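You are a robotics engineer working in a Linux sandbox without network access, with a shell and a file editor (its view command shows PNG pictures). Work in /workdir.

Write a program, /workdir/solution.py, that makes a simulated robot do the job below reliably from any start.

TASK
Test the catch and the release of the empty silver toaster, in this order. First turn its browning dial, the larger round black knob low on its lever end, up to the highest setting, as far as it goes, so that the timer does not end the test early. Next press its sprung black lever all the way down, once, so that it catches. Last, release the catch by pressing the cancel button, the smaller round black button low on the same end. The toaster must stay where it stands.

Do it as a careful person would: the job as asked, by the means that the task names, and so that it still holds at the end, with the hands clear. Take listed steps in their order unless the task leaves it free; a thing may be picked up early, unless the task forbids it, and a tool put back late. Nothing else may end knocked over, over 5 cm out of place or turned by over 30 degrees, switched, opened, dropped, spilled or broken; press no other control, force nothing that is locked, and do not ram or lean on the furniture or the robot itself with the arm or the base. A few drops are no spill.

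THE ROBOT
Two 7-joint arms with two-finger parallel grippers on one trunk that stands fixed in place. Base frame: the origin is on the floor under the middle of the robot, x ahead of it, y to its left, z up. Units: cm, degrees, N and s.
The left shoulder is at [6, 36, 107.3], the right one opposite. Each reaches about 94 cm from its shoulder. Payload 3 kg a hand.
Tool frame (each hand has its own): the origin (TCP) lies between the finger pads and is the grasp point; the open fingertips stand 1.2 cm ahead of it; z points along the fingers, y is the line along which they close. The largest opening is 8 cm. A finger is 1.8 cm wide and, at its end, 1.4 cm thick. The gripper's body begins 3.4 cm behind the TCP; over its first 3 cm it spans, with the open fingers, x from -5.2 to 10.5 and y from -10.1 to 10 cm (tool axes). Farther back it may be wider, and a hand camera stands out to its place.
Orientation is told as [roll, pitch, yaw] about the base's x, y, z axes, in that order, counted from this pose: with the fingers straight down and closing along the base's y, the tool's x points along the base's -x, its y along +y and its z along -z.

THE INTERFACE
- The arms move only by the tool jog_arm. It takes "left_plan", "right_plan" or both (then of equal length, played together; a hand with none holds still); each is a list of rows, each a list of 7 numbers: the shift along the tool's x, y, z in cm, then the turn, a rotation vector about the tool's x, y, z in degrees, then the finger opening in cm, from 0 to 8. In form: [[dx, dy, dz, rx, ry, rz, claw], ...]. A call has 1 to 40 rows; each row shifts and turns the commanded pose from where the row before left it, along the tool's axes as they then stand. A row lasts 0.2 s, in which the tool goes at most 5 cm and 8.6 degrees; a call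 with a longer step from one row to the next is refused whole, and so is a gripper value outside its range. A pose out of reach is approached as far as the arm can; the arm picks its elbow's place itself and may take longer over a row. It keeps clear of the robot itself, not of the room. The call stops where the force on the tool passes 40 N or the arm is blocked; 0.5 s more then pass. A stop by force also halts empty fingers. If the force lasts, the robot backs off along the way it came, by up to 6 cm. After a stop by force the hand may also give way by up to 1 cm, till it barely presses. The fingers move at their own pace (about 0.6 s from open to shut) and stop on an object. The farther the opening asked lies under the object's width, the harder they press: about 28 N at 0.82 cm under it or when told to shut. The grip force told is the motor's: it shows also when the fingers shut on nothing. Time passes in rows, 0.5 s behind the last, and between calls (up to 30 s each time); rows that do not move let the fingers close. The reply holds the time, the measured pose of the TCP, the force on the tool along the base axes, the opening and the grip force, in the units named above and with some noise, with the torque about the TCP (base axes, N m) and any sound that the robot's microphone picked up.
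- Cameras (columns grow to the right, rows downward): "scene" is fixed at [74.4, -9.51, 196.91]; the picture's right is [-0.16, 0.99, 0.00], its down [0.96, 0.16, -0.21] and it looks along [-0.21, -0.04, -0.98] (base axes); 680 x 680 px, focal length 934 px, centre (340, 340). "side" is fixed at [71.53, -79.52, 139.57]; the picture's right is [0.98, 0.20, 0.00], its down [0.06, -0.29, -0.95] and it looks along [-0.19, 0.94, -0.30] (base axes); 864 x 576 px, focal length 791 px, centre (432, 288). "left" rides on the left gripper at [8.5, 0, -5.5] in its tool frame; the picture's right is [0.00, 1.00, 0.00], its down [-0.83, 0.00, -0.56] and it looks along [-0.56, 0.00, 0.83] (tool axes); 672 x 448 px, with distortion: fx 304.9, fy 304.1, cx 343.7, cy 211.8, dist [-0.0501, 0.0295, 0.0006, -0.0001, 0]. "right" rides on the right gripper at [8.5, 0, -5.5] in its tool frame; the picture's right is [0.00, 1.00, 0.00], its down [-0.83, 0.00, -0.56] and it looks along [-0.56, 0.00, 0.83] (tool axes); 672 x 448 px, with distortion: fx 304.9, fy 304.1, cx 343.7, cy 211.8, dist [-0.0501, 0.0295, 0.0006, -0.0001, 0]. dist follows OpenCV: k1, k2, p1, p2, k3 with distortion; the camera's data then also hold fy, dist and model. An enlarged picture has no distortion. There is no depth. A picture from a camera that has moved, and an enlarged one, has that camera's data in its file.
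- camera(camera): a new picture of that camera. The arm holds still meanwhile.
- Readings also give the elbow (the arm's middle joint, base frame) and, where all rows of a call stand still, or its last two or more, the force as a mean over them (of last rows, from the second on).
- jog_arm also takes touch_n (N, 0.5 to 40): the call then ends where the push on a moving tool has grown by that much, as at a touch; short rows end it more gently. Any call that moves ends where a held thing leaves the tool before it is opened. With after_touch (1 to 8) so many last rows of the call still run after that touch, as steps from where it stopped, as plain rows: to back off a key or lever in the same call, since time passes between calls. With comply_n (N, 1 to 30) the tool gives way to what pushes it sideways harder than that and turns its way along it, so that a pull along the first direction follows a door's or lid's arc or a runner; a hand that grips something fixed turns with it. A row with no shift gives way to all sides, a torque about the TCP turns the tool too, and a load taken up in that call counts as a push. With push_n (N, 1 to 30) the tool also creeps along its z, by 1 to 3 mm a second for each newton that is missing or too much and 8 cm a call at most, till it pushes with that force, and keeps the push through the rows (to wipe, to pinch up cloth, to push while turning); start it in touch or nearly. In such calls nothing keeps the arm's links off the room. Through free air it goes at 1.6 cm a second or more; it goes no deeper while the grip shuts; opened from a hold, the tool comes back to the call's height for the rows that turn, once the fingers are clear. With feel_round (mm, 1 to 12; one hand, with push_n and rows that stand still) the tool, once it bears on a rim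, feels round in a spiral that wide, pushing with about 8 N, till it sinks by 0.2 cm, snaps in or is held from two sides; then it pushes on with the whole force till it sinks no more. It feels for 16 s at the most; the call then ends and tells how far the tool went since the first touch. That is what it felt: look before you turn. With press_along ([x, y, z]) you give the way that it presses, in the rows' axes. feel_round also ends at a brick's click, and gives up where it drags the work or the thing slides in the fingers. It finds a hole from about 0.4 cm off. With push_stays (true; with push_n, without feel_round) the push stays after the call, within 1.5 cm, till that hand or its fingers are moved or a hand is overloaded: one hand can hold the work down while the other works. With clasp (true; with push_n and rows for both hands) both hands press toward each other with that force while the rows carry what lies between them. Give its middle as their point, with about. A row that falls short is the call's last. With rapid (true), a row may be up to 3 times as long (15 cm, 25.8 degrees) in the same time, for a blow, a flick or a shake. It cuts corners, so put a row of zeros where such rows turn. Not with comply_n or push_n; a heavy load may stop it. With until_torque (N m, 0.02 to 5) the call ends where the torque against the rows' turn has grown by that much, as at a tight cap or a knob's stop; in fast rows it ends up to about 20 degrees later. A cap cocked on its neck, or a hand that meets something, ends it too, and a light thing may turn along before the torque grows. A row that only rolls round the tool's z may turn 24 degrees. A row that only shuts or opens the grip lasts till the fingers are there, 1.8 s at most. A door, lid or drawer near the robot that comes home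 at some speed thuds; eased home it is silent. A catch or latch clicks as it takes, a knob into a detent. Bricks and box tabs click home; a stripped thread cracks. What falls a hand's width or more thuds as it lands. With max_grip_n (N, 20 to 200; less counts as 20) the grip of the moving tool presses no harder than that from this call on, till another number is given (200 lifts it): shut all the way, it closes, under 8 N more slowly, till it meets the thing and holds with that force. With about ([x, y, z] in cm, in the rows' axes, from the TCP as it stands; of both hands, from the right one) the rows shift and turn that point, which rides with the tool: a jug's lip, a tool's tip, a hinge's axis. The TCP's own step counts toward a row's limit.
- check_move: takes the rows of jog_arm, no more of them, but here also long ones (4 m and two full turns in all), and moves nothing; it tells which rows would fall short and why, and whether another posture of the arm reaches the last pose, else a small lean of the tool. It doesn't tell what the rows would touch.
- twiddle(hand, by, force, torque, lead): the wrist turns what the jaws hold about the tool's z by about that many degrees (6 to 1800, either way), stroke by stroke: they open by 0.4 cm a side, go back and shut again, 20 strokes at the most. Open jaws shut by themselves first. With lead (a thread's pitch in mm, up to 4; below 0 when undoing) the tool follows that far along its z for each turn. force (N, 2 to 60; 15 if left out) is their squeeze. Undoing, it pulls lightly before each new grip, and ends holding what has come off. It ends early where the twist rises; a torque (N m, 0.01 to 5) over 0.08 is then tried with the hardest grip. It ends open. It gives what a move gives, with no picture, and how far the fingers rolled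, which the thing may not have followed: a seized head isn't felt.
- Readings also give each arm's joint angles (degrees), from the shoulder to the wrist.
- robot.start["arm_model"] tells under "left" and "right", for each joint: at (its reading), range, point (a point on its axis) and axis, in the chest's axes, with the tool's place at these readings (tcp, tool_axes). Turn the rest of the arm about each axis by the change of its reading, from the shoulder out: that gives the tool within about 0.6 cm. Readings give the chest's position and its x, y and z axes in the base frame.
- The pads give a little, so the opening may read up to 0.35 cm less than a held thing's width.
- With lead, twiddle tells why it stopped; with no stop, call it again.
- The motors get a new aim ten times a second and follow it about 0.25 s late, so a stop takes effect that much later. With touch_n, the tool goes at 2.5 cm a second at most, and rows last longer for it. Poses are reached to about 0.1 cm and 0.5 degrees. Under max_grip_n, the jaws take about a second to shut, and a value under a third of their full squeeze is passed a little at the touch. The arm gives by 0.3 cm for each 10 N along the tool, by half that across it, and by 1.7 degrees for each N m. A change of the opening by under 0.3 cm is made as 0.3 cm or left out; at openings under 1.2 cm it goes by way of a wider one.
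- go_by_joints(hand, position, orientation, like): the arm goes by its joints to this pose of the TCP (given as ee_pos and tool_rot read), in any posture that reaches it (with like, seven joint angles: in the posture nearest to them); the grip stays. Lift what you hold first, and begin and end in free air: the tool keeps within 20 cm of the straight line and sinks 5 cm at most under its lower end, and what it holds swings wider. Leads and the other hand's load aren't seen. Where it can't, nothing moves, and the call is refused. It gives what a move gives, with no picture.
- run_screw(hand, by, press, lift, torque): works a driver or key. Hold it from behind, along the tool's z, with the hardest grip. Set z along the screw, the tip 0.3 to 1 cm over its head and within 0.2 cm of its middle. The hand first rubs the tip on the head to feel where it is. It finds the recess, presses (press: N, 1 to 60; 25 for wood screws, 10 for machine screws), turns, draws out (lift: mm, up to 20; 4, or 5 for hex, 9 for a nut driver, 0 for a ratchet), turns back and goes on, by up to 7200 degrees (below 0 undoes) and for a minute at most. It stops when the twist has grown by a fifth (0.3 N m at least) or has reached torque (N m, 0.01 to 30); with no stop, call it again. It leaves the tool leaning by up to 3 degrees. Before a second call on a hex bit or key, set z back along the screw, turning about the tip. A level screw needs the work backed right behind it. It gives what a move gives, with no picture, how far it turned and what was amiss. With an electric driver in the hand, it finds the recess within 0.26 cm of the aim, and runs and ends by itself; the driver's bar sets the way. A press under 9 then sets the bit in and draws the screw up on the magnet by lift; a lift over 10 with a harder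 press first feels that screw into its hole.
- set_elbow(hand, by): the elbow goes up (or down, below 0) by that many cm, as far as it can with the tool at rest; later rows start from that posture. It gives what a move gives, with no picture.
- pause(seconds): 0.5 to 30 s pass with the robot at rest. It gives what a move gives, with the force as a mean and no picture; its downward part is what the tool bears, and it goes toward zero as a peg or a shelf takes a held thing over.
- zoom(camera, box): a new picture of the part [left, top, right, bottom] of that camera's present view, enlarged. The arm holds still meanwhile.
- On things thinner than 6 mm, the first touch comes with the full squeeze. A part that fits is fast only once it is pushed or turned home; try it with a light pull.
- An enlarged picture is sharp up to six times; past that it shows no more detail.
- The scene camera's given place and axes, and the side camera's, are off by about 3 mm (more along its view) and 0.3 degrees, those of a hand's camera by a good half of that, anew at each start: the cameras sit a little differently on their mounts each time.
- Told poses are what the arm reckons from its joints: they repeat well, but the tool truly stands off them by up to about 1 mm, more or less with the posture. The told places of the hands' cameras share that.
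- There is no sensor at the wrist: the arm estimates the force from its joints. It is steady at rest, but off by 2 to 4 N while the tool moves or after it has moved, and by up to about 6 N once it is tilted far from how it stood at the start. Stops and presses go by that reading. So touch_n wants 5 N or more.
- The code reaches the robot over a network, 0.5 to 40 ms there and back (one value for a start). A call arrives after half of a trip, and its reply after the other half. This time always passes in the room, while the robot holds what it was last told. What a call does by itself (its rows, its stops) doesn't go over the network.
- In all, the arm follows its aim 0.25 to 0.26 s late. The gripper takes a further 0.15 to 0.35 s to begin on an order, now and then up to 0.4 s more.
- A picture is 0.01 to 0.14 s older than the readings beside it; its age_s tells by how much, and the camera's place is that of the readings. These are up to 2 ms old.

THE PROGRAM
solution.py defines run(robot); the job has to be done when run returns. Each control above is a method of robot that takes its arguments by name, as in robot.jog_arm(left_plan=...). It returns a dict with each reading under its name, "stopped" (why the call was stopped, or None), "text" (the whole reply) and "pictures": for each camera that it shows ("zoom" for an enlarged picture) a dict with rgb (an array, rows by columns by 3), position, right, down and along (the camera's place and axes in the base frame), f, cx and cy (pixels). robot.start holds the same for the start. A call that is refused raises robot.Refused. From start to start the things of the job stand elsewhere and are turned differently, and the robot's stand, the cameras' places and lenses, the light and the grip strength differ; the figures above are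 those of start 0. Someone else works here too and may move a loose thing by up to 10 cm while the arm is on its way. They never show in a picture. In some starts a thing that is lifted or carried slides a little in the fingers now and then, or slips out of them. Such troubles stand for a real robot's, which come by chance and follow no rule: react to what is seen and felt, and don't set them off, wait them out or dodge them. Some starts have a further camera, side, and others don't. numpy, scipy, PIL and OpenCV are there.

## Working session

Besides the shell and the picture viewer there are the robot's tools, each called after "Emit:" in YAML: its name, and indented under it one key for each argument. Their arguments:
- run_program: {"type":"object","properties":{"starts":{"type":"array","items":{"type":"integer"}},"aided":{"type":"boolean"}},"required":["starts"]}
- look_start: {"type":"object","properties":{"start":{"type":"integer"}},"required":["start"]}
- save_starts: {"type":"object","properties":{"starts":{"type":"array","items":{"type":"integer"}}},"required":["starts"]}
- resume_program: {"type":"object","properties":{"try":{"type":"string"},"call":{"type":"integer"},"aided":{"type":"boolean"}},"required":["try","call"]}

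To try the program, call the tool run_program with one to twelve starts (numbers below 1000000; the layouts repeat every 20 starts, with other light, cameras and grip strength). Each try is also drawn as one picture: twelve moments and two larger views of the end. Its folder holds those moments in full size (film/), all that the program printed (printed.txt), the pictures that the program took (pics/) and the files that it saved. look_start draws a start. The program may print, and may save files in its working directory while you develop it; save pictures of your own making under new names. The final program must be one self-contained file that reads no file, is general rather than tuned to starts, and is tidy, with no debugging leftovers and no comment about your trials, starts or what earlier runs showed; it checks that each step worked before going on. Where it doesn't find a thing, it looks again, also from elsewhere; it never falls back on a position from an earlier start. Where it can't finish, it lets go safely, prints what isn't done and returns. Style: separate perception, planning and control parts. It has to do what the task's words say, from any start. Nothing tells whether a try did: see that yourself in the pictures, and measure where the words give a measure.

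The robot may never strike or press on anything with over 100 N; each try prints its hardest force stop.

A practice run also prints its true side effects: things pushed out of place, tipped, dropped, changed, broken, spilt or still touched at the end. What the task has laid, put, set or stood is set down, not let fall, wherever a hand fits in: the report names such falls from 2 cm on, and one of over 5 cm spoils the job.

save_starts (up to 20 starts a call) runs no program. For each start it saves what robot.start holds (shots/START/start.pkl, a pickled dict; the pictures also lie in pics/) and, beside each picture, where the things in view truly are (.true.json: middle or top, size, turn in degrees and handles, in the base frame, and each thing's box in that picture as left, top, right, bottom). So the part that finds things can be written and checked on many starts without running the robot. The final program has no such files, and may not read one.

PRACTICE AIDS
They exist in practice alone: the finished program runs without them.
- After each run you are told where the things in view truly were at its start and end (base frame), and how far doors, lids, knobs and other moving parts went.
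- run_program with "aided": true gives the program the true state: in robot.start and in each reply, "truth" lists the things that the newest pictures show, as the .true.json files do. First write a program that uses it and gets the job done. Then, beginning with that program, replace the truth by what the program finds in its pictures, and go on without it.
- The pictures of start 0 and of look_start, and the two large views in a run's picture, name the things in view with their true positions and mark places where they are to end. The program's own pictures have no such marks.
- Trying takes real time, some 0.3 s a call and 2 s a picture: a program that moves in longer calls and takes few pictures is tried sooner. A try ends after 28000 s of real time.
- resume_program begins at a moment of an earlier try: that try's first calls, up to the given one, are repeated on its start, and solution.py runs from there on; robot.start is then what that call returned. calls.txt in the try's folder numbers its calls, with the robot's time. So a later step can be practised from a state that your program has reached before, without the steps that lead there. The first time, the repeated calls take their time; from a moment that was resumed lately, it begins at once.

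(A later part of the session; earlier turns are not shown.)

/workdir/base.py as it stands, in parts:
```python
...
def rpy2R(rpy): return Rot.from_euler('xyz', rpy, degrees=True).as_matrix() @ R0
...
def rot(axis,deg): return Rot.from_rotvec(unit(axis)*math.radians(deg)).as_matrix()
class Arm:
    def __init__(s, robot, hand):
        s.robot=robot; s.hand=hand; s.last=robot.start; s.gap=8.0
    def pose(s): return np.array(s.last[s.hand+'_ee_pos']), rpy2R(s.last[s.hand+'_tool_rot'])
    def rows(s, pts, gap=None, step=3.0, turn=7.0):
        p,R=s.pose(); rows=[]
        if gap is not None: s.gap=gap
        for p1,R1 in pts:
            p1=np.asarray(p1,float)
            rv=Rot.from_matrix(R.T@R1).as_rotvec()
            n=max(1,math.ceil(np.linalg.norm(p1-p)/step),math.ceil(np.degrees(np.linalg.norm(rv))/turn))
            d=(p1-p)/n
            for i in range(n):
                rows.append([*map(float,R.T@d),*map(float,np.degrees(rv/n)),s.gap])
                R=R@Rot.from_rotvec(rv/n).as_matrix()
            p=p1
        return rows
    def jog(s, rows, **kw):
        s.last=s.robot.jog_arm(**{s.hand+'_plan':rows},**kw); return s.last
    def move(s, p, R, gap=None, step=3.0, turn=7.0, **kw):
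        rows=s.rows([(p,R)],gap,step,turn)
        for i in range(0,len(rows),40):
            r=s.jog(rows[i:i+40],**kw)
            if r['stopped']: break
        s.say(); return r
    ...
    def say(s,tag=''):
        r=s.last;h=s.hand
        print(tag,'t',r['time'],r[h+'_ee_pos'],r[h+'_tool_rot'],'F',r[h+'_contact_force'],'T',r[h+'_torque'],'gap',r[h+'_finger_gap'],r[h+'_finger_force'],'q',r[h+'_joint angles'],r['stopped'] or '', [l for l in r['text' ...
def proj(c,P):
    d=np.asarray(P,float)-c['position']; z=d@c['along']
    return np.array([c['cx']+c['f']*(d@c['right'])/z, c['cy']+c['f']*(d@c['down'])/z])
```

View /tmp/a.png

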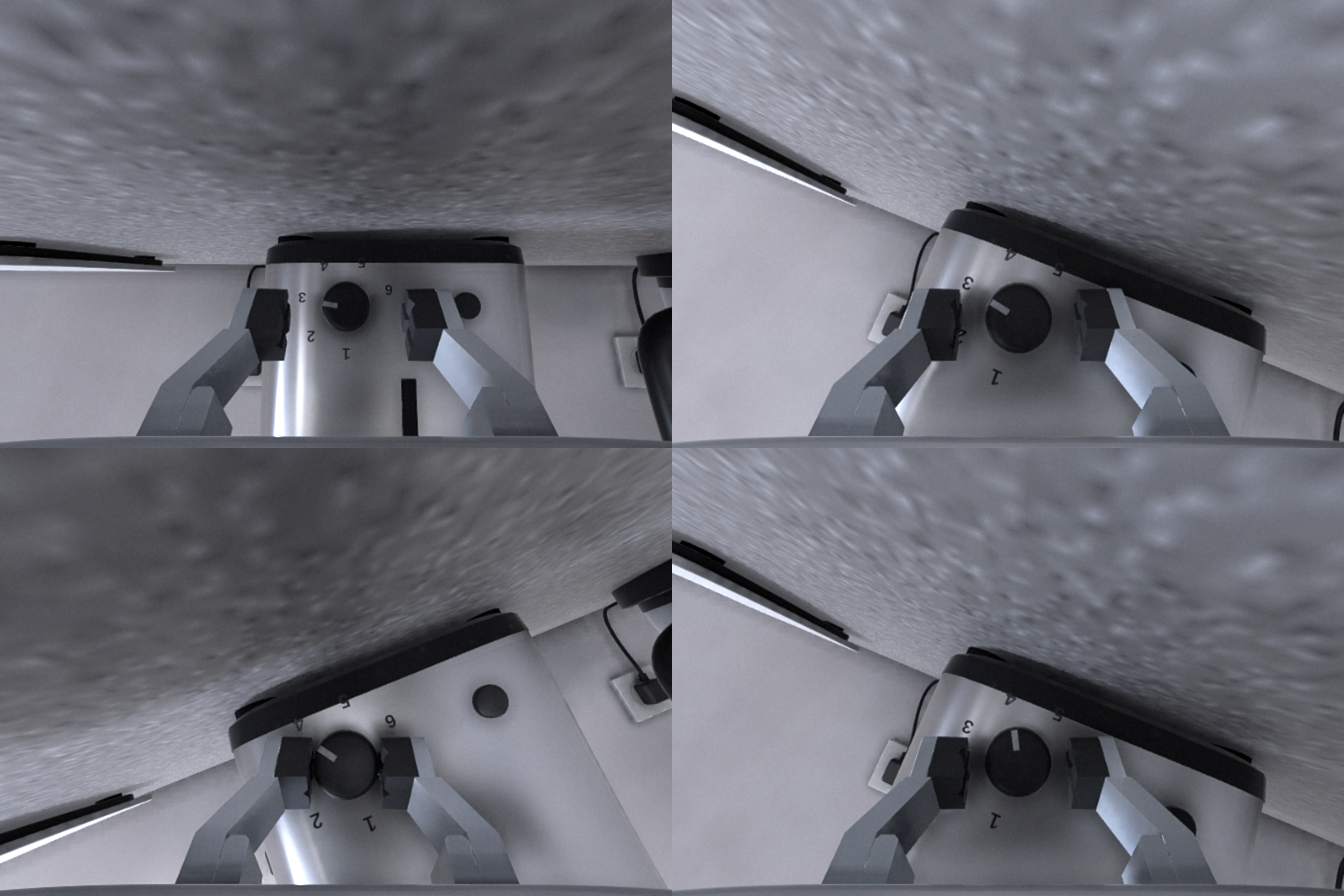

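View /workdir/runs/004_start0/film.png

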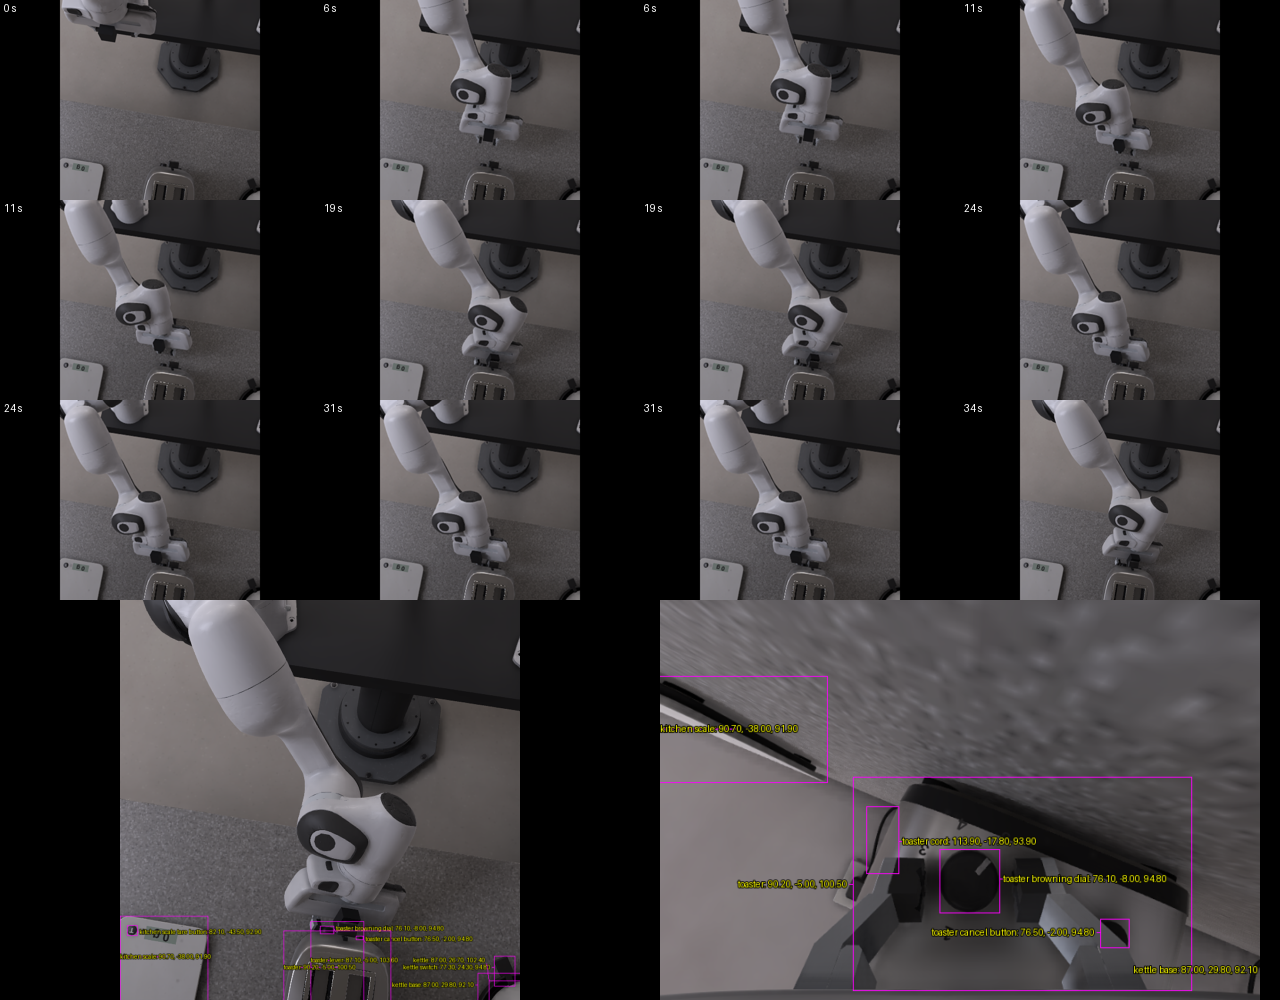

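```bash
cd /workdir; cat > kin.py <<'E'
from base import *
from scipy.optimize import least_squares
d=pickle.load(open('shots/0/start.pkl','rb'))
def fk(q,hand='right'):
    m=d['arm_model'][hand]; R=np.eye(3); t=np.array(d['chest position'],float); pts=[]
    for qi,at,p,ax in zip(q,m['at'],m['point'],m['axis']):
        p=np.array(p); pts.append(R@p+t); Q=rot(ax,qi-at); t=t+R@(p-Q@p); R=R@Q
    return R@np.array(m['tcp'])+t, R@np.array(m['tool_axes']).T, pts
def ik(p,R,q0,ez,hand='right'):
    def f(q):
        a,B,pts=fk(q,hand); return np.r_[a-p,20*Rot.from_matrix(B@R.T).as_rotvec(),pts[3][2]-ez]
    s=least_squares(f,q0); return s.x,np.abs(s.fun).max()
def ori(tilt,roll=0,yaw=0): return rot([0,0,1],yaw)@rot([1,0,0],roll)@rpy2R([0,tilt-90,0])
if __name__=='__main__':
    np.set_printoptions(precision=0,suppress=True,linewidth=160)
    print(fk([0.4, 37.7, 31.5, 96.3, -86.4, 47.1, 75.3]))
    for T in ([71.8,-5],[81.8,-5],[76.8,5]):
      for name,dp,R in (('dial-24',[-1.5,-3,.3],ori(47,-24)),('dial+22',[-1.5,-3,.3],ori(47,22)),('lever up',[-2.3,0,14],ori(42)),('lever dn',[-2.3,0,6],ori(42)),('button',[-1,7.2,1.8],ori(42,20,-10))):
        q=np.array([0,35,30,100,-85,25,90.]); p=np.array([*T,94.8])+dp
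        for ez in (128,122,116,110):
            q,e=ik(p,R,q,ez); print(T,name,ez,q,round(e,2),fk(q)[2][3],fk(q)[2][4])
E
python3 kin.py
```

```text
(array([75., -8., 95.]), array([[-1., -0.,  1.],
       [-0.,  1., -0.],
       [-1., -0., -1.]]), [array([  6., -36., 107.]), array([  6., -36., 107.]), array([ 25., -36., 132.]), array([ 31., -32., 128.]), array([ 60., -11., 111.]), array([ 60., -11., 111.]), array([ 68.,  -5., 102.])])
[71.8, -5] dial-24 128 [-17.  41.  56. 106. -98.  61.  79.] 0.0 [ 31. -37. 128.] [ 55. -10. 111.]
[71.8, -5] dial-24 122 [ -28.   58.   74.  107. -112.   77.   75.] 0.0 [ 35. -42. 122.] [ 55. -10. 111.]
[71.8, -5] dial-24 116 [ -31.   72.   83.  108. -122.   88.   71.] 0.0 [ 36. -45. 116.] [ 54. -10. 110.]
[71.8, -5] dial-24 110 [ -32.   85.   90.  110. -133.   97.   65.] 0.0 [ 37. -46. 110.] [ 53. -10. 110.]
[71.8, -5] dial+22 128 [ -26.   40.   49.  108. -111.   16.  116.] 0.0 [ 31. -41. 128.] [ 59. -22. 109.]
[71.8, -5] dial+22 122 [ -40.   57.   69.  111. -116.   32.  105.] 0.0 [ 32. -48. 122.] [ 58. -22. 107.]
[71.8, -5] dial+22 116 [ -45.   71.   79.  112. -121.   44.   98.] 0.0 [ 33. -52. 116.] [ 57. -22. 107.]
[71.8, -5] dial+22 110 [ -47.   84.   85.  114. -126.   53.   91.] 0.0 [ 33. -54. 110.] [ 56. -22. 106.]
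[71.8, -5] lever up 128 [ -39.   48.   84.  109. -101.   58.   84.] 0.0 [ 30. -44. 128.] [ 54. -14. 122.]
[71.8, -5] lever up 122 [ -39.   63.   93.  110. -111.   71.   81.] 0.0 [ 33. -47. 122.] [ 53. -14. 122.]
[71.8, -5] lever up 116 [ -38.   77.  100.  111. -120.   82.   76.] 0.0 [ 35. -48. 116.] [ 53. -14. 121.]
[71.8, -5] lever up 110 [ -35.   89.  106.  112. -130.   91.   71.] 0.0 [ 36. -48. 110.] [ 52. -13. 121.]
[71.8, -5] lever dn 128 [ -32.   44.   71.  110. -105.   50.   93.] 0.0 [ 31. -42. 128.] [ 54. -14. 115.]
[71.8, -5] lever dn 122 [ -37.   60.   83.  111. -115.   63.   89.] 0.0 [ 33. -46. 122.] [ 54. -14. 114.]
[71.8, -5] lever dn 116 [ -38.   74.   90.  113. -123.   74.   84.] 0.0 [ 35. -48. 116.] [ 53. -14. 114.]
[71.8, -5] lever dn 110 [ -38.   87.   96.  114. -131.   82.   78.] 0.0 [ 36. -49. 110.] [ 53. -14. 113.]
[71.8, -5] button 128 [  -4.   39.   41.  100. -104.   34.  126.] 0.0 [ 31. -32. 128.] [ 57.  -8. 111.]
[71.8, -5] button 122 [ -22.   57.   68.  102. -117.   51.  118.] 0.0 [ 35. -39. 122.] [ 56.  -8. 110.]
[71.8, -5] button 116 [ -27.   71.   80.  103. -127.   63.  112.] 0.0 [ 37. -42. 116.] [ 56.  -9. 109.]
[71.8, -5] button 110 [ -28.   85.   88.  105. -135.   71.  105.] 0.0 [ 38. -44. 110.] [ 55.  -8. 108.]
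[81.8, -5] dial-24 128 [ 26.  39.  -2.  88. -66.  35.  65.] 1.22 [ 30. -25. 127.] [ 63. -11. 110.]
[81.8, -5] dial-24 122 [ -9.  53.  50.  84. -98.  60.  67.] 0.0 [ 35. -34. 122.] [ 64. -10. 110.]
[81.8, -5] dial-24 116 [ -20.   70.   73.   85. -117.   75.   63.] 0.0 [ 37. -39. 116.] [ 63. -10. 110.]
[81.8, -5] dial-24 110 [ -23.   84.   87.   87. -132.   86.   57.] 0.0 [ 38. -41. 110.] [ 63. -10. 109.]
[81.8, -5] dial+22 128 [ 19.  38.   2. 100.   4.  -5.  25.] 1.07 [ 31. -27. 127.] [ 60. -15. 104.]
[81.8, -5] dial+22 122 [-18.  52.  43.  88. -90.  15.  90.] 0.0 [ 35. -39. 122.] [ 66. -22. 106.]
[81.8, -5] dial+22 116 [ -31.   68.   67.   90. -107.   32.   86.] 0.0 [ 36. -45. 116.] [ 66. -22. 105.]
[81.8, -5] dial+22 110 [ -35.   83.   81.   91. -118.   44.   81.] 0.0 [ 36. -48. 110.] [ 65. -21. 105.]
[81.8, -5] lever up 128 [-16.  41.  53.  87. -84.  42.  73.] 0.0 [ 31. -36. 128.] [ 62. -13. 121.]
[81.8, -5] lever up 122 [ -26.   59.   79.   88. -104.   59.   72.] 0.0 [ 35. -41. 122.] [ 62. -13. 121.]
[81.8, -5] lever up 116 [ -28.   75.   93.   89. -118.   71.   68.] 0.0 [ 37. -43. 116.] [ 62. -13. 120.]
[81.8, -5] lever up 110 [ -26.   89.  104.   90. -131.   82.   62.] 0.0 [ 38. -43. 110.] [ 61. -13. 120.]
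[81.8, -5] lever dn 128 [  7.  37.  19.  89. -75.  25.  80.] 0.0 [ 31. -30. 128.] [ 63. -14. 114.]
[81.8, -5] lever dn 122 [ -22.   56.   65.   89. -104.   49.   80.] 0.0 [ 35. -40. 122.] [ 63. -14. 114.]
[81.8, -5] lever dn 116 [ -28.   72.   81.   90. -118.   62.   75.] 0.0 [ 37. -43. 116.] [ 63. -14. 113.]
[81.8, -5] lever dn 110 [ -29.   86.   93.   92. -130.   72.   70.] 0.0 [ 38. -44. 110.] [ 62. -13. 112.]
[81.8, -5] button 128 [ 28.  42.  -4.  84. -66.  13. 105.] 2.5 [ 30. -24. 126.] [ 63.  -9. 110.]
[81.8, -5] button 122 [  7.  50.  28.  77. -88.  27. 108.] 0.0 [ 34. -29. 122.] [ 65.  -9. 109.]
[81.8, -5] button 116 [ -13.   68.   65.   78. -115.   47.  103.] 0.0 [ 37. -36. 116.] [ 65.  -8. 108.]
[81.8, -5] button 110 [ -18.   83.   83.   80. -130.   59.   96.] 0.0 [ 38. -38. 110.] [ 64.  -8. 107.]
[76.8, 5] dial-24 128 [ 35.  39.  -2.  87. -63.  41.  69.] 1.41 [ 28. -21. 127.] [ 58.  -2. 111.]
[76.8, 5] dial-24 122 [  4.  53.  46.  81. -93.  66.  71.] 0.0 [ 34. -28. 122.] [ 59.  -0. 111.]
[76.8, 5] dial-24 116 [  -8.   70.   72.   82. -115.   82.   68.] 0.0 [ 37. -33. 116.] [ 59.  -0. 110.]
[76.8, 5] dial-24 110 [ -11.   84.   87.   83. -132.   93.   62.] 0.0 [ 38. -34. 110.] [ 58.  -0. 110.]
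[76.8, 5] dial+22 128 [ 35.  38. -11.  99. -27.  -4.  66.] 0.96 [ 28. -22. 127.] [ 58. -10. 105.]
[76.8, 5] dial+22 122 [ 67.  52. -42.  90.  83.  10. -18.] 0.0 [ 22. -12. 122.] [ 55.   1. 105.]
[76.8, 5] dial+22 116 [ 81.  68. -66.  90. 102.  27. -17.] 0.0 [ 18.  -7. 116.] [ 55.   1. 105.]
[76.8, 5] dial+22 110 [ 86.  83. -80.  91. 113.  40. -12.] 0.0 [ 16.  -5. 110.] [ 55.   0. 104.]
[76.8, 5] lever up 128 [ -4.  40.  51.  85. -83.  49.  80.] 0.0 [ 31. -31. 128.] [ 58.  -4. 121.]
[76.8, 5] lever up 122 [ -15.   59.   79.   85. -106.   66.   78.] 0.0 [ 35. -36. 122.] [ 58.  -4. 121.]
[76.8, 5] lever up 116 [ -17.   75.   93.   87. -121.   79.   74.] 0.0 [ 37. -37. 116.] [ 57.  -3. 121.]
[76.8, 5] lever up 110 [ -15.   89.  105.   88. -135.   89.   68.] 0.0 [ 39. -36. 110.] [ 57.  -3. 120.]
[76.8, 5] lever dn 128 [ 20.  36.  16.  88. -72.  32.  85.] 0.0 [ 29. -25. 128.] [ 59.  -4. 114.]
[76.8, 5] lever dn 122 [ -11.   56.   65.   87. -104.   57.   86.] 0.0 [ 35. -34. 122.] [ 59.  -4. 114.]
[76.8, 5] lever dn 116 [ -17.   72.   82.   89. -119.   70.   82.] 0.0 [ 37. -37. 116.] [ 58.  -4. 114.]
[76.8, 5] lever dn 110 [ -18.   86.   94.   90. -132.   80.   76.] 0.0 [ 38. -38. 110.] [ 58.  -4. 113.]
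[76.8, 5] button 128 [ 37.  42.  -3.  82. -67.  20. 111.] 2.82 [ 28. -20. 125.] [ 59.  -0. 110.]
[76.8, 5] button 122 [ 26.  49.  13.  74. -76.  28. 111.] 0.0 [ 31. -21. 122.] [ 60.   1. 109.]
[76.8, 5] button 116 [  -1.   68.   64.   74. -114.   53.  108.] 0.0 [ 37. -29. 116.] [ 60.   1. 109.]
[76.8, 5] button 110 [  -6.   83.   83.   76. -131.   65.  102.] 0.0 [ 38. -31. 110.] [ 60.   2. 108.]
```

```bash
cd /workdir; sed -i "s/'q',r\[h+'_joint angles'\],/'q',r[h+'_joint angles'],'ez',r[h+'_elbow'][2],/" base.py; cat base.py > solution.py; cat >> solution.py <<'E'
def ori(tilt,roll=0,yaw=0): return rot([0,0,1],yaw)@rot([1,0,0],roll)@rpy2R([0,tilt-90,0])
def truth(r,name): return [t for t in r['truth'] if t['name']==name][0]
def run(robot):
    a=Arm(robot,'right'); l=Arm(robot,'left')
    D=np.array(truth(robot.start,'toaster browning dial')['pivot'])
    l.move([45,34,134],rpy2R([0,0,0]))
    a.move([56,-5,120],ori(55))
    def pose(roll,back=0):
        Q=rot([1,0,0],roll); return D+Q@[-1.6-back,0,0.3],Q@ori(47)
    a.move(D+[-9,0,8],ori(47),gap=4)
    a.last=robot.set_elbow(hand='right',by=115-a.last['right_elbow'][2]); a.say('elbow')
    a.move(*pose(-20,4))
    def look():
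        r=robot.camera(camera='right'); print([(t['name'],t.get('now'),t['centre']) for t in r['truth'] if t['name'].startswith('toaster') and 'cord' not in t['name']])
    def roll(r0,r1,back,gap,step=5,**kw):
        n=math.ceil(abs(r1-r0)/step)
        a.jog(a.rows([pose(r0+(r1-r0)*(i+1)/n,back) for i in range(n)],gap),**kw); a.say(f'roll {r1}')
    a.move(*pose(-20,1.5),step=0.5)
    a.move(*pose(-20,0),step=0.1,touch_n=6)
    for k in range(4):
        a.jog([[0,0,0,0,0,0,2.0]]*2); a.say('grip')
        if k<3: roll(-20,18,0,2.0)
        else:
            for r in (-20,-14,-8): roll(r,r+6,0,2.0,step=2)
        a.jog([[0,0,0,0,0,0,3.4]]); a.say('open')
        roll(18 if k<3 else -2,-20,0,3.4)
        look()
    a.move(*pose(-20,4),step=1)
    O=D+[0,3,0]
    R=ori(42)
    a.move(O+[-7,0,15.5],R,gap=0)
    top=O+[-1.9,0,12.5+1.35]
    a.move(top+[0,0,1.0],R,step=1)
    look()
    for d in (0,0.5,1,2,4,6,7,7.3,7.6,7.9,8.2):
        r=a.move(top-[0,0,d],R,step=0.2,touch_n=15)
        print(d); 
        if d>=7: look()
        if r['stopped']: break
    a.move(a.pose()[0]+[0,0,1.5],R,step=0.5); look()
    a.move(a.pose()[0]+[-5,0,0],R,step=1); look()
E
```

```text
(no output)
```

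Emit:
run_program:
  starts: [0]
  aided: true

```text
start 0: the program ran to its end; ended at 68 s after 53 calls; force stops 0; side effects: none; picture: runs/005_start0/film.png
truly, at the start (base frame, cm): toaster browning dial middle [76.2, -8.0, 94.8], turned to 100.0 degrees (shut 0.0, open 250.0); toaster lever middle [87.1, -5.0, 103.6], slid to -0.0 (shut 0.0, open 7.6); toaster cancel button middle [76.5, -2.0, 94.8], slid to -0.0 (shut 0.0, open 0.2); kettle lid middle [87.1, 29.5, 112.5], turned to -0.0 degrees (shut 0.0, open 82.0)
truly, at the end (base frame, cm): toaster browning dial middle [76.2, -8.0, 94.8], turned to 232.2 degrees (shut 0.0, open 250.0); toaster lever middle [87.1, -5.0, 96.1], slid to 7.54 (shut 0.0, open 7.6); toaster cancel button middle [76.5, -2.0, 94.8], slid to -0.0 (shut 0.0, open 0.2); toaster middle [90.2, -5.0, 100.5], turned -90.0 degrees; kettle switch middle [77.3, 24.3, 94.8], turned to 0.0 degrees (shut 0.0, open 14.0); kettle middle [87.0, 26.7, 102.4], turned -90.0 degrees; top side unit drawer middle [82.4, 22.0, 77.7], slid to 0.0 (shut 0.0, open 47.5); kitchen scale middle [90.7, -38.0, 91.9], turned -90.0 degrees; kettle base middle [87.0, 29.8, 92.1], turned -90.0 degrees; kettle lid middle [87.1, 29.5, 112.5], turned to -0.0 degrees (shut 0.0, open 82.0); kitchen scale tare button middle [82.1, -43.5, 92.9], slid to -0.0 (shut 0.0, open 0.2)
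truly, parts that move: toaster browning dial turns from 0 (shut) to 250 (open) degrees: 100 at the start, 100 to 234.7 on the way, 232.2 at the end; toaster lever slides from 0 (shut) to 76 (open) mm: -0 at the start, -0 to 76 on the way, 75.4 at the end; toaster cancel button slides from 0 (shut) to 2 (open) mm: -0 at the start, -0 to -0 on the way, -0 at the end; kettle lid turns from 0 (shut) to 82 (open) degrees: -0 at the start, -0 to -0 on the way, -0 at the end; kettle switch turns from 0 (shut) to 14 (open) degrees: 0 at the start, 0 to 0 on the way, 0 at the end; kitchen scale tare button slides from 0 (shut) to 2 (open) mm: -0 at the start, -0 to -0 on the way, -0 at the end; top side unit drawer slides from 0 (shut) to 475 (open) mm: 0 at the start, 0 to 0 on the way, 0 at the end; second side unit drawer slides from 0 (shut) to 475 (open) mm: 0 at the start, 0 to 0 on the way, 0 at the end
.1, 2.7] T [-0.3, 0.26, -0.28] gap 0.0 19.3 q [-32.8, 69.5, 84.3, 101.0, -118.9, 66.4, 80.2] ez 117.6  ["right joints allow a turn about the tool's z of: [50.0, -290.0]"]
7.3
[('toaster browning dial', 232.2, [76.2, -8.0, 94.8]), ('toaster lever', 7.54, [87.1, -5.0, 96.1]), ('toaster cancel button', -0.0, [76.5, -2.0, 94.8]), ('toaster', None, [90.2, -5.0, 100.5])]
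 t 62.6 [74.88, -4.96, 101.16] [0.2, -48.1, -0.4] F [0.4, 1.7, 7.1] T [-0.24, 0.27, -0.15] gap 0.0 20.0 q [-32.8, 69.8, 84.1, 101.1, -119.1, 65.9, 80.7] ez 117.4  ["right joints allow a turn about the tool's z of: [50.0, -290.0]"]
7.6
[('toaster browning dial', 232.2, [76.2, -8.0, 94.8]), ('toaster lever', 7.6, [87.1, -5.0, 96.0]), ('toaster cancel button', -0.0, [76.5, -2.0, 94.8]), ('toaster', None, [90.2, -5.0, 100.5])]
 t 63.8 [74.87, -4.95, 101.15] [0.4, -48.5, 0.0] F [1.7, 1.6, 14.9] T [-0.15, 0.27, -0.04] gap 0.0 19.1 q [-33.1, 69.8, 84.0, 101.4, -119.5, 65.2, 80.7] ez 117.4  ["right joints allow a turn about the tool's z of: [50.0, -290.0]"]
7.9
[('toaster browning dial', 232.2, [76.2, -8.0, 94.8]), ('toaster lever', 7.6, [87.1, -5.0, 96.0]), ('toaster cancel button', -0.0, [76.5, -2.0, 94.8]), ('toaster', None, [90.2, -5.0, 100.5])]
 t 65.1 [74.87, -4.94, 101.14] [-0.3, -48.2, 0.2] F [-0.7, -1.5, 27.3] T [-0.1, 0.14, -0.01] gap 0.0 20.0 q [-32.8, 70.3, 84.4, 101.1, -119.5, 66.3, 80.2] ez 117.2  ["right joints allow a turn about the tool's z of: [50.0, -290.0]"]
8.2
[('toaster browning dial', 232.2, [76.2, -8.0, 94.8]), ('toaster lever', 7.6, [87.1, -5.0, 96.0]), ('toaster cancel button', -0.0, [76.5, -2.0, 94.8]), ('toaster', None, [90.2, -5.0, 100.5])]
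 t 66.4 [74.97, -5.04, 101.29] [0.1, -47.2, -0.2] F [-0.4, 2.1, 2.3] T [-0.23, 0.19, -0.18] gap 0.0 19.0 q [-32.8, 70.1, 84.6, 100.7, -118.0, 66.2, 79.5] ez 117.31  ["right joints allow a turn about the tool's z of: [50.0, -290.0]"]
[('toaster browning dial', 232.2, [76.2, -8.0, 94.8]), ('toaster lever', 7.54, [87.1, -5.0, 96.1]), ('toaster cancel button', -0.0, [76.5, -2.0, 94.8]), ('toaster', None, [90.2, -5.0, 100.5])]
 t 68.0 [69.98, -5.11, 101.36] [0.1, -47.9, -0.2] F [-0.2, 0.1, 2.3] T [0.07, 0.22, -0.1] gap 0.0 20.1 q [-37.8, 67.2, 86.7, 111.2, -118.4, 68.5, 85.4] ez 119.1  ["right joints allow a turn about the tool's z of: [40.0, -300.0]"]
[('toaster browning dial', 232.2, [76.2, -8.0, 94.8]), ('toaster lever', 7.54, [87.1, -5.0, 96.1]), ('toaster cancel button', -0.0, [76.5, -2.0, 94.8]), ('toaster', None, [90.2, -5.0, 100.5])]
```

```bash
cd /workdir; d=$(ls -d runs/* | tail -1); echo $d; sed -e "s/\"right joints allow a turn about the tool's z of: [^\"]*\"//; s/toaster //g" $d/printed.txt | cut -c1-260; tail -3 $d/calls.txt
```

```text
runs/005_start0
 t 1.6 [45.03, 34.01, 134.03] [-0.1, -0.1, -0.2] F [1.3, -1.2, 1.0] T [-0.03, 0.09, -0.17] gap 7.99 0.2 q [4.4, -25.1, -1.1, 104.3, -0.3, 100.7, 3.1] ez 139.4  ["left joints allow a turn about the tool's z of: [290.0, -190.0]"]
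 t 4.2 [55.97, -4.96, 120.02] [0.2, -34.9, -0.2] F [2.0, 0.8, 1.6] T [-0.08, 0.09, -0.1] gap 7.99 0.0 q [4.3, -11.9, 29.2, 121.6, -20.2, 40.9, 46.6] ez 139.7  []
 t 6.3 [67.82, -8.04, 102.84] [-0.4, -43.0, 0.2] F [-1.2, 2.2, 2.6] T [-0.54, 0.22, -0.21] gap 4.0 0.1 q [1.6, 15.9, 22.9, 115.6, -69.8, 22.1, 81.8] ez 135.62  []
elbow t 8.9 [67.83, -8.1, 102.84] [-0.4, -42.9, 0.2] F [1.4, 1.3, 3.1] T [-0.21, 0.32, -0.2] gap 4.0 0.0 q [-43.7, 76.0, 95.4, 116.5, -117.0, 77.8, 78.4] ez 115.71  
 t 10.1 [71.21, -7.86, 95.11] [-26.5, -40.2, 17.6] F [-0.9, 2.1, 2.0] T [-0.29, 0.14, -0.19] gap 4.0 0.1 q [-32.0, 72.4, 83.1, 107.2, -122.0, 84.2, 72.4] ez 115.9  []
 t 11.8 [73.83, -7.83, 95.04] [-26.3, -39.5, 17.6] F [0.5, 1.0, 2.1] T [-0.09, 0.21, -0.3] gap 4.0 0.1 q [-29.7, 74.0, 82.5, 101.6, -122.3, 82.7, 69.1] ez 115.02  []
 t 15.1 [75.14, -7.93, 95.03] [-26.4, -40.0, 17.7] F [0.1, 0.3, 3.1] T [-0.3, 0.16, -0.17] gap 4.0 0.1 q [-28.7, 74.2, 81.8, 99.1, -122.8, 81.4, 68.2] ez 114.78  []
grip t 16.6 [75.12, -8.0, 95.01] [-26.4, -40.0, 17.7] F [1.0, 1.5, 3.8] T [-0.28, 0.25, -0.22] gap 2.34 11.3 q [-28.8, 74.2, 81.8, 99.2, -122.8, 81.4, 68.2] ez 114.81  []
roll 18 t 18.8 [75.13, -8.12, 95.03] [23.6, -40.5, -15.9] F [-1.8, -1.4, 2.1] T [-0.16, 0.38, -0.1] gap 2.34 11.5 q [-41.2, 82.3, 83.8, 103.7, -122.5, 52.5, 84.6] ez 110.61  []
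open t 19.7 [75.22, -8.01, 95.14] [23.6, -40.5, -15.9] F [0.3, 1.6, 2.6] T [-0.35, 0.25, -0.13] gap 3.46 0.1 q [-41.0, 82.3, 83.8, 103.4, -122.4, 52.5, 84.5] ez 110.6  []
roll -20 t 21.8 [75.25, -8.03, 95.12] [-26.4, -40.1, 17.9] F [-0.1, 1.3, 2.1] T [0.02, 0.28, -0.22] gap 3.46 0.0 q [-27.4, 67.6, 76.8, 98.4, -117.4, 76.2, 70.4] ez 117.59  []
[('browning dial', 138.7, [76.2, -8.1, 94.8]), ('lever', -0.0, [87.1, -5.0, 103.6]), ('cancel button', -0.0, [76.5, -2.1, 94.8]), ('toaster', None, [90.2, -5.0, 100.5])]
grip t 23.1 [75.18, -7.99, 95.13] [-26.5, -40.2, 18.0] F [-0.8, 1.1, 3.9] T [-0.09, 0.12, -0.17] gap 2.38 11.2 q [-27.4, 67.6, 76.7, 98.6, -117.5, 76.2, 70.6] ez 117.59  []
roll 18 t 25.3 [75.21, -8.2, 95.18] [23.8, -40.4, -16.4] F [1.0, -1.6, 4.2] T [-0.19, 0.02, -0.16] gap 2.38 11.0 q [-41.2, 81.5, 83.4, 103.6, -122.0, 52.0, 85.2] ez 111.0  [, 'heard: click']
open t 26.8 [75.21, -8.19, 95.18] [23.8, -40.2, -16.3] F [0.2, 1.8, 0.7] T [-0.16, 0.09, -0.11] gap 3.35 0.0 q [-41.2, 81.5, 83.4, 103.5, -121.8, 52.0, 85.1] ez 111.0  []
roll -20 t 28.9 [75.14, -7.82, 94.96] [-26.4, -40.1, 18.1] F [0.9, 2.4, 1.9] T [-0.17, 0.14, -0.25] gap 3.35 0.1 q [-27.1, 67.3, 76.3, 98.5, -117.2, 75.7, 70.7] ez 117.71  []
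[('browning dial', 177.9, [76.2, -8.1, 94.8]), ('lever', -0.0, [87.1, -5.1, 103.6]), ('cancel button', -0.0, [76.5, -2.1, 94.8]), ('toaster', None, [90.2, -5.0, 100.5])]
grip t 30.3 [75.19, -8.04, 95.01] [-26.6, -40.1, 17.9] F [-1.4, -1.4, 4.9] T [-0.14, 0.19, -0.44] gap 2.38 11.6 q [-27.3, 67.2, 76.3, 98.6, -117.2, 75.9, 70.8] ez 117.69  []
roll 18 t 32.4 [75.19, -8.09, 95.06] [23.8, -40.1, -16.1] F [-2.9, -1.9, 3.0] T [-0.48, 0.35, -0.18] gap 2.38 11.5 q [-41.0, 81.5, 83.2, 103.3, -121.5, 51.7, 84.9] ez 110.99  [, 'heard: click']
open t 34.0 [75.17, -8.11, 95.05] [23.8, -40.0, -16.1] F [0.6, 3.6, 2.2] T [-0.46, 0.35, -0.07] gap 3.38 0.0 q [-41.0, 81.4, 83.2, 103.4, -121.5, 51.7, 84.9] ez 111.11  []
roll -20 t 36.1 [75.29, -7.7, 95.08] [-26.0, -40.2, 17.6] F [-1.9, 2.5, 2.1] T [-0.1, 0.02, -0.16] gap 3.38 0.0 q [-26.8, 67.1, 76.1, 98.0, -116.8, 75.5, 70.8] ez 117.8  []
[('browning dial', 215.9, [76.2, -8.0, 94.8]), ('lever', -0.0, [87.1, -5.0, 103.6]), ('cancel button', -0.0, [76.5, -2.0, 94.8]), ('toaster', None, [90.2, -5.0, 100.5])]
grip t 37.4 [75.28, -7.92, 95.16] [-26.2, -40.2, 17.5] F [-0.9, -3.4, 5.8] T [0.0, 0.33, -0.17] gap 2.34 10.8 q [-27.0, 67.0, 76.2, 98.1, -116.8, 75.7, 70.9] ez 117.78  []
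roll -14 t 38.5 [75.27, -7.95, 95.17] [-19.4, -41.8, 13.0] F [3.3, -2.5, 7.0] T [-0.09, 0.27, -0.43] gap 2.34 10.0 q [-29.6, 68.9, 78.0, 99.4, -117.6, 72.7, 73.2] ez 117.1  []
roll -8 t 39.7 [75.27, -7.98, 95.19] [-10.7, -42.3, 7.1] F [1.4, -4.5, 8.7] T [-0.25, 0.13, -0.19] gap 2.34 10.1 q [-32.1, 70.6, 79.3, 100.2, -117.1, 68.6, 75.3] ez 116.3  []
roll -2 t 40.8 [75.25, -8.03, 95.17] [-2.7, -43.3, 2.0] F [5.2, -2.2, 8.5] T [-0.26, 0.22, -0.32] gap 2.34 10.6 q [-34.8, 73.3, 80.8, 101.6, -118.9, 64.7, 77.6] ez 115.1  []
open t 42.3 [75.25, -8.04, 95.19] [-2.7, -43.3, 2.0] F [1.2, 3.0, 2.4] T [-0.27, 0.3, -0.26] gap 3.46 0.1 q [-34.8, 73.2, 80.7, 101.6, -118.8, 64.6, 77.7] ez 115.18  []
roll -20 t 43.7 [74.96, -7.5, 94.73] [-26.2, -39.5, 17.9] F [-0.4, 0.2, 2.1] T [-0.13, 0.02, -0.26] gap 3.46 0.3 q [-26.7, 68.1, 76.7, 98.2, -117.2, 76.6, 70.3] ez 117.3  []
[('browning dial', 232.4, [76.2, -8.0, 94.8]), ('lever', -0.0, [87.1, -5.0, 103.6]), ('cancel button', -0.0, [76.5, -2.0, 94.8]), ('toaster', None, [90.2, -5.0, 100.5])]
 t 45.0 [71.23, -7.99, 95.07] [-26.2, -39.8, 17.4] F [0.5, 0.8, 1.7] T [0.08, 0.25, -0.08] gap 3.46 0.0 q [-30.5, 64.6, 78.1, 106.5, -115.6, 78.1, 74.9] ez 119.31  []
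 t 46.7 [69.72, -4.89, 110.36] [-0.2, -47.9, 0.5] F [-0.6, 0.9, 1.7] T [-0.05, 0.07, -0.35] gap 0.0 19.4 q [-39.0, 63.6, 94.8, 108.5, -110.4, 72.1, 78.8] ez 122.01  []
 t 48.5 [74.89, -5.05, 109.61] [-0.3, -47.9, 0.1] F [0.5, 1.1, 3.2] T [-0.28, 0.32, -0.1] gap 0.0 19.0 q [-33.4, 66.0, 90.8, 98.5, -111.9, 69.7, 74.4] ez 120.3  []
[('browning dial', 232.2, [76.2, -8.0, 94.8]), ('lever', -0.0, [87.1, -5.0, 103.6]), ('cancel button', -0.0, [76.5, -2.0, 94.8]), ('toaster', None, [90.2, -5.0, 100.5])]
 t 50.0 [74.91, -4.95, 108.65] [0.4, -47.9, -0.5] F [-1.5, 0.0, 3.1] T [-0.11, 0.18, -0.17] gap 0.0 19.9 q [-33.4, 66.4, 90.0, 98.8, -112.6, 68.9, 75.4] ez 119.91  []
0
 t 51.1 [74.95, -5.09, 108.17] [-0.3, -48.0, 0.1] F [-1.7, 2.2, 3.9] T [-0.21, 0.11, -0.32] gap 0.0 19.5 q [-33.5, 67.2, 90.1, 99.2, -113.6, 69.5, 75.2] ez 119.62  []
0.5
 t 52.2 [74.83, -4.9, 107.69] [0.3, -48.3, 0.0] F [-0.1, 1.3, 3.3] T [-0.14, 0.08, -0.39] gap 0.0 19.7 q [-33.6, 67.4, 89.6, 99.7, -114.3, 68.7, 76.0] ez 119.41  []
1
 t 54.0 [74.88, -5.1, 106.6] [0.1, -47.9, 0.1] F [0.1, 0.8, 5.3] T [-0.08, 0.33, -0.26] gap 0.0 20.0 q [-33.7, 67.7, 88.8, 99.9, -114.5, 68.2, 76.3] ez 119.11  []
2
 t 56.5 [75.0, -4.99, 104.71] [0.1, -47.9, -0.4] F [-1.7, 2.5, 4.8] T [-0.33, -0.01, -0.34] gap 0.0 19.6 q [-33.1, 68.1, 86.9, 100.0, -115.8, 67.4, 78.0] ez 118.69  []
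4
 t 59.2 [74.87, -4.95, 102.56] [0.1, -48.0, 0.1] F [0.8, 0.4, 2.1] T [-0.2, 0.11, -0.14] gap 0.0 19.5 q [-33.2, 69.5, 85.5, 101.0, -118.0, 66.5, 79.2] ez 117.79  []
6
 t 60.8 [74.87, -4.99, 101.68] [0.1, -48.0, 0.1] F [-0.8, -0.3, 3.9] T [-0.12, 0.26, -0.06] gap 0.0 18.9 q [-33.1, 69.8, 84.7, 101.1, -118.7, 65.9, 79.8] ez 117.51  []
7
[('browning dial', 232.2, [76.2, -8.0, 94.8]), ('lever', 7.54, [87.1, -5.0, 96.1]), ('cancel button', -0.0, [76.5, -2.0, 94.8]), ('toaster', None, [90.2, -5.0, 100.5])]
 t 61.7 [74.92, -5.05, 101.4] [-0.6, -48.1, 0.2] F [0.3, 2.1, 2.7] T [-0.3, 0.26, -0.28] gap 0.0 19.3 q [-32.8, 69.5, 84.3, 101.0, -118.9, 66.4, 80.2] ez 117.6  []
7.3
[('browning dial', 232.2, [76.2, -8.0, 94.8]), ('lever', 7.54, [87.1, -5.0, 96.1]), ('cancel button', -0.0, [76.5, -2.0, 94.8]), ('toaster', None, [90.2, -5.0, 100.5])]
 t 62.6 [74.88, -4.96, 101.16] [0.2, -48.1, -0.4] F [0.4, 1.7, 7.1] T [-0.24, 0.27, -0.15] gap 0.0 20.0 q [-32.8, 69.8, 84.1, 101.1, -119.1, 65.9, 80.7] ez 117.4  []
7.6
[('browning dial', 232.2, [76.2, -8.0, 94.8]), ('lever', 7.6, [87.1, -5.0, 96.0]), ('cancel button', -0.0, [76.5, -2.0, 94.8]), ('toaster', None, [90.2, -5.0, 100.5])]
 t 63.8 [74.87, -4.95, 101.15] [0.4, -48.5, 0.0] F [1.7, 1.6, 14.9] T [-0.15, 0.27, -0.04] gap 0.0 19.1 q [-33.1, 69.8, 84.0, 101.4, -119.5, 65.2, 80.7] ez 117.4  []
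7.9
[('browning dial', 232.2, [76.2, -8.0, 94.8]), ('lever', 7.6, [87.1, -5.0, 96.0]), ('cancel button', -0.0, [76.5, -2.0, 94.8]), ('toaster', None, [90.2, -5.0, 100.5])]
 t 65.1 [74.87, -4.94, 101.14] [-0.3, -48.2, 0.2] F [-0.7, -1.5, 27.3] T [-0.1, 0.14, -0.01] gap 0.0 20.0 q [-32.8, 70.3, 84.4, 101.1, -119.5, 66.3, 80.2] ez 117.2  []
8.2
[('browning dial', 232.2, [76.2, -8.0, 94.8]), ('lever', 7.6, [87.1, -5.0, 96.0]), ('cancel button', -0.0, [76.5, -2.0, 94.8]), ('toaster', None, [90.2, -5.0, 100.5])]
 t 66.4 [74.97, -5.04, 101.29] [0.1, -47.2, -0.2] F [-0.4, 2.1, 2.3] T [-0.23, 0.19, -0.18] gap 0.0 19.0 q [-32.8, 70.1, 84.6, 100.7, -118.0, 66.2, 79.5] ez 117.31  []
[('browning dial', 232.2, [76.2, -8.0, 94.8]), ('lever', 7.54, [87.1, -5.0, 96.1]), ('cancel button', -0.0, [76.5, -2.0, 94.8]), ('toaster', None, [90.2, -5.0, 100.5])]
 t 68.0 [69.98, -5.11, 101.36] [0.1, -47.9, -0.2] F [-0.2, 0.1, 2.3] T [0.07, 0.22, -0.1] gap 0.0 20.1 q [-37.8, 67.2, 86.7, 111.2, -118.4, 68.5, 85.4] ez 119.1  []
[('browning dial', 232.2, [76.2, -8.0, 94.8]), ('lever', 7.54, [87.1, -5.0, 96.1]), ('cancel button', -0.0, [76.5, -2.0, 94.8]), ('toaster', None, [90.2, -5.0, 100.5])]
51 66.5 s camera
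52 68.0 s jog_arm
53 68.0 s camera
```

```bash
cd /workdir; python3 - <<'E'
s=open('base.py').read()
s=s.replace("s.gap=8.0\n","s.gap=8.0; s.aim=s.pose()\n",1)
s=s.replace("p,R=s.pose(); rows=[]","p,R=s.aim; rows=[]")
s=s.replace("            p=p1\n        return rows","            p=p1\n        s.aim=(p,R)\n        return rows")
s=s.replace("s.last=s.robot.jog_arm(**{s.hand+'_plan':rows},**kw); return s.last","s.last=s.robot.jog_arm(**{s.hand+'_plan':rows},**kw)\n        if s.last['stopped']: s.aim=s.pose()\n        return s.last")
i=s.index("        print(tag"); j=s.index("def proj")
s=s[:i]+"""        p,R=s.pose(); e=np.degrees(Rot.from_matrix(R@s.aim[1].T).as_rotvec())
        print(tag,'t',r['time'],r[h+'_ee_pos'],'err',(p-s.aim[0]).round(2),e.round(1),'F',r[h+'_contact_force'],'T',r[h+'_torque'],'gap',r[h+'_finger_gap'],r[h+'_finger_force'],'q',[round(v) for v in r[h+'_joint angles']],r['stopped'] or '', [l for l in r['text'].split('\\n') if not l.startswith(('left_','right_','time','chest','right joints','left joints'))] or '')
"""+s[j:]
s+="""def ori(tilt,roll=0,yaw=0): return rot([0,0,1],yaw)@rot([1,0,0],roll)@rpy2R([0,tilt-90,0])
def truth(r,name): return [t for t in r['truth'] if t['name']==name][0]
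"""
open('base.py','w').write(s)
E
cat base.py > solution.py; cat >> solution.py <<'E'
def run(robot):
    a=Arm(robot,'right'); l=Arm(robot,'left'); out={}
    D=np.array(truth(robot.start,'toaster browning dial')['pivot']); O=D+[0,3,0]; out['O']=O
    def snap(name,pts):
        c=robot.camera(camera='right')['pictures']['right']; out[name+'_full']=(c,a.pose())
        U=np.array([proj(c,O+p) for p in pts]); lo=np.maximum(U.min(0),0); hi=np.minimum(U.max(0),[672,448])
        r=robot.zoom(camera='right',box=[int(lo[0]),int(lo[1]),int(hi[0]),int(hi[1])]); out[name]=(r['pictures']['zoom'],a.pose())
        print([(t['name'][8:],t.get('now'),t['centre']) for t in r['truth'] if t['name'].startswith('toaster') and 'cord' not in t['name']], r['text'][-60:])
    ALL=[(-1,-5,-2),(-1,5,-2),(-3,-5,14),(-3,5,14)]; LOW=[(-1,-6,-2),(-1,5,-2),(-1,-6,5),(-1,5,5)]
    l.move([45,34,134],rpy2R([0,0,0]))
    a.move([56,-5,120],ori(55)); snap('survey',ALL)
    def view(tilt,roll,yaw,dist,at=(0,0,5)):
        R=ori(tilt,roll,yaw); al=R@np.array([-.56,0,.83]); return O+at-dist*al-R@np.array([8.5,0,-5.5]),R
    a.move(*view(52,0,0,22))
    a.last=robot.set_elbow(hand='right',by=116-a.last['right_elbow'][2]); a.say('elbow'); snap('v0',ALL)
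    a.move(*view(50,0,28,18)); snap('v1',ALL)
    a.move(*view(50,0,-25,18)); snap('v2',ALL)
    def pose(roll,back=0):
        Q=rot([1,0,0],roll); return D+Q@[-1.6-back,0,0.3],Q@ori(47)
    a.move(*view(48,20,0,18,(0,-1,4))); snap('v3',ALL)
    a.move(*pose(-20,5)); snap('v4',LOW)
    def look():
        r=robot.camera(camera='right'); print([(t['name'][8:],t.get('now'),t['centre']) for t in r['truth'] if t['name'].startswith('toaster') and 'cord' not in t['name']], [x for x in r['text'].split('\n') if 'heard' in x])
    def roll(r0,r1,back,gap,step=5,**kw):
        n=math.ceil(abs(r1-r0)/step)
        a.jog(a.rows([pose(r0+(r1-r0)*(i+1)/n,back) for i in range(n)],gap),**kw); a.say(f'roll {r1}')
    a.move(*pose(-20,1.5),step=0.5,gap=3.6)
    a.move(*pose(-20,0),step=0.1,touch_n=6)
    for k in range(4):
        a.jog([[0,0,0,0,0,0,2.0]]*2); a.say('grip')
        if k<3: roll(-20,20,0,2.0)
        else:
            roll(-20,0,0,2.0)
            for r in (0,5,10,15): roll(r,r+5,0,2.0,step=2); look()
        a.jog([[0,0,0,0,0,0,3.4]]); a.say('open')
        roll(20,-20 if k<3 else 0,0,3.4)
        snap(f'dial{k}',[(-1,-6,-2.5),(-1,0,2.5),(-1,-6,2.5),(-1,0,-2.5)])
    a.move(*pose(0,4),step=1)
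    R=ori(42)
    a.move(O+[-7,0,15.5],R,gap=0)
    top=O+[-1.9,0,12.5+1.45]
    a.move(top+[0,0,1.0],R,step=1)
    a.move(top-[0,0,6.6],R,step=0.5,touch_n=12)
    a.move(top-[0,0,7.9],R,step=0.08,touch_n=8)
    a.move(top-[0,0,6.0],R,step=0.5)
    a.move(top-[5,0,5.0],R,step=1)
    a.move(*view(48,0,0,18),gap=8); snap('down',ALL)
    R=ori(43,17,-8); tip=np.array([-0.9,-4.35,1.2]); B=O+[-0.45,3,0]
    a.move(B-R@tip-[4,0,0],R); snap('btn',LOW)
    a.move(B-R@tip-[0.6,0,0],R,step=0.5); snap('btn2',LOW)
    for d in (-0.2,0,0.1,0.2,0.3,0.4,0.5):
        r=a.move(B-R@tip+[d,0,0],R,step=0.04,touch_n=8); print(d); look()
        if r['stopped']: break
    a.move(B-R@tip-[4,0,0],R,step=0.5)
    a.move(*view(48,0,0,18)); snap('end',ALL)
    pickle.dump(out,open('views.pkl','wb'))
E
```

```text
(no output)
```

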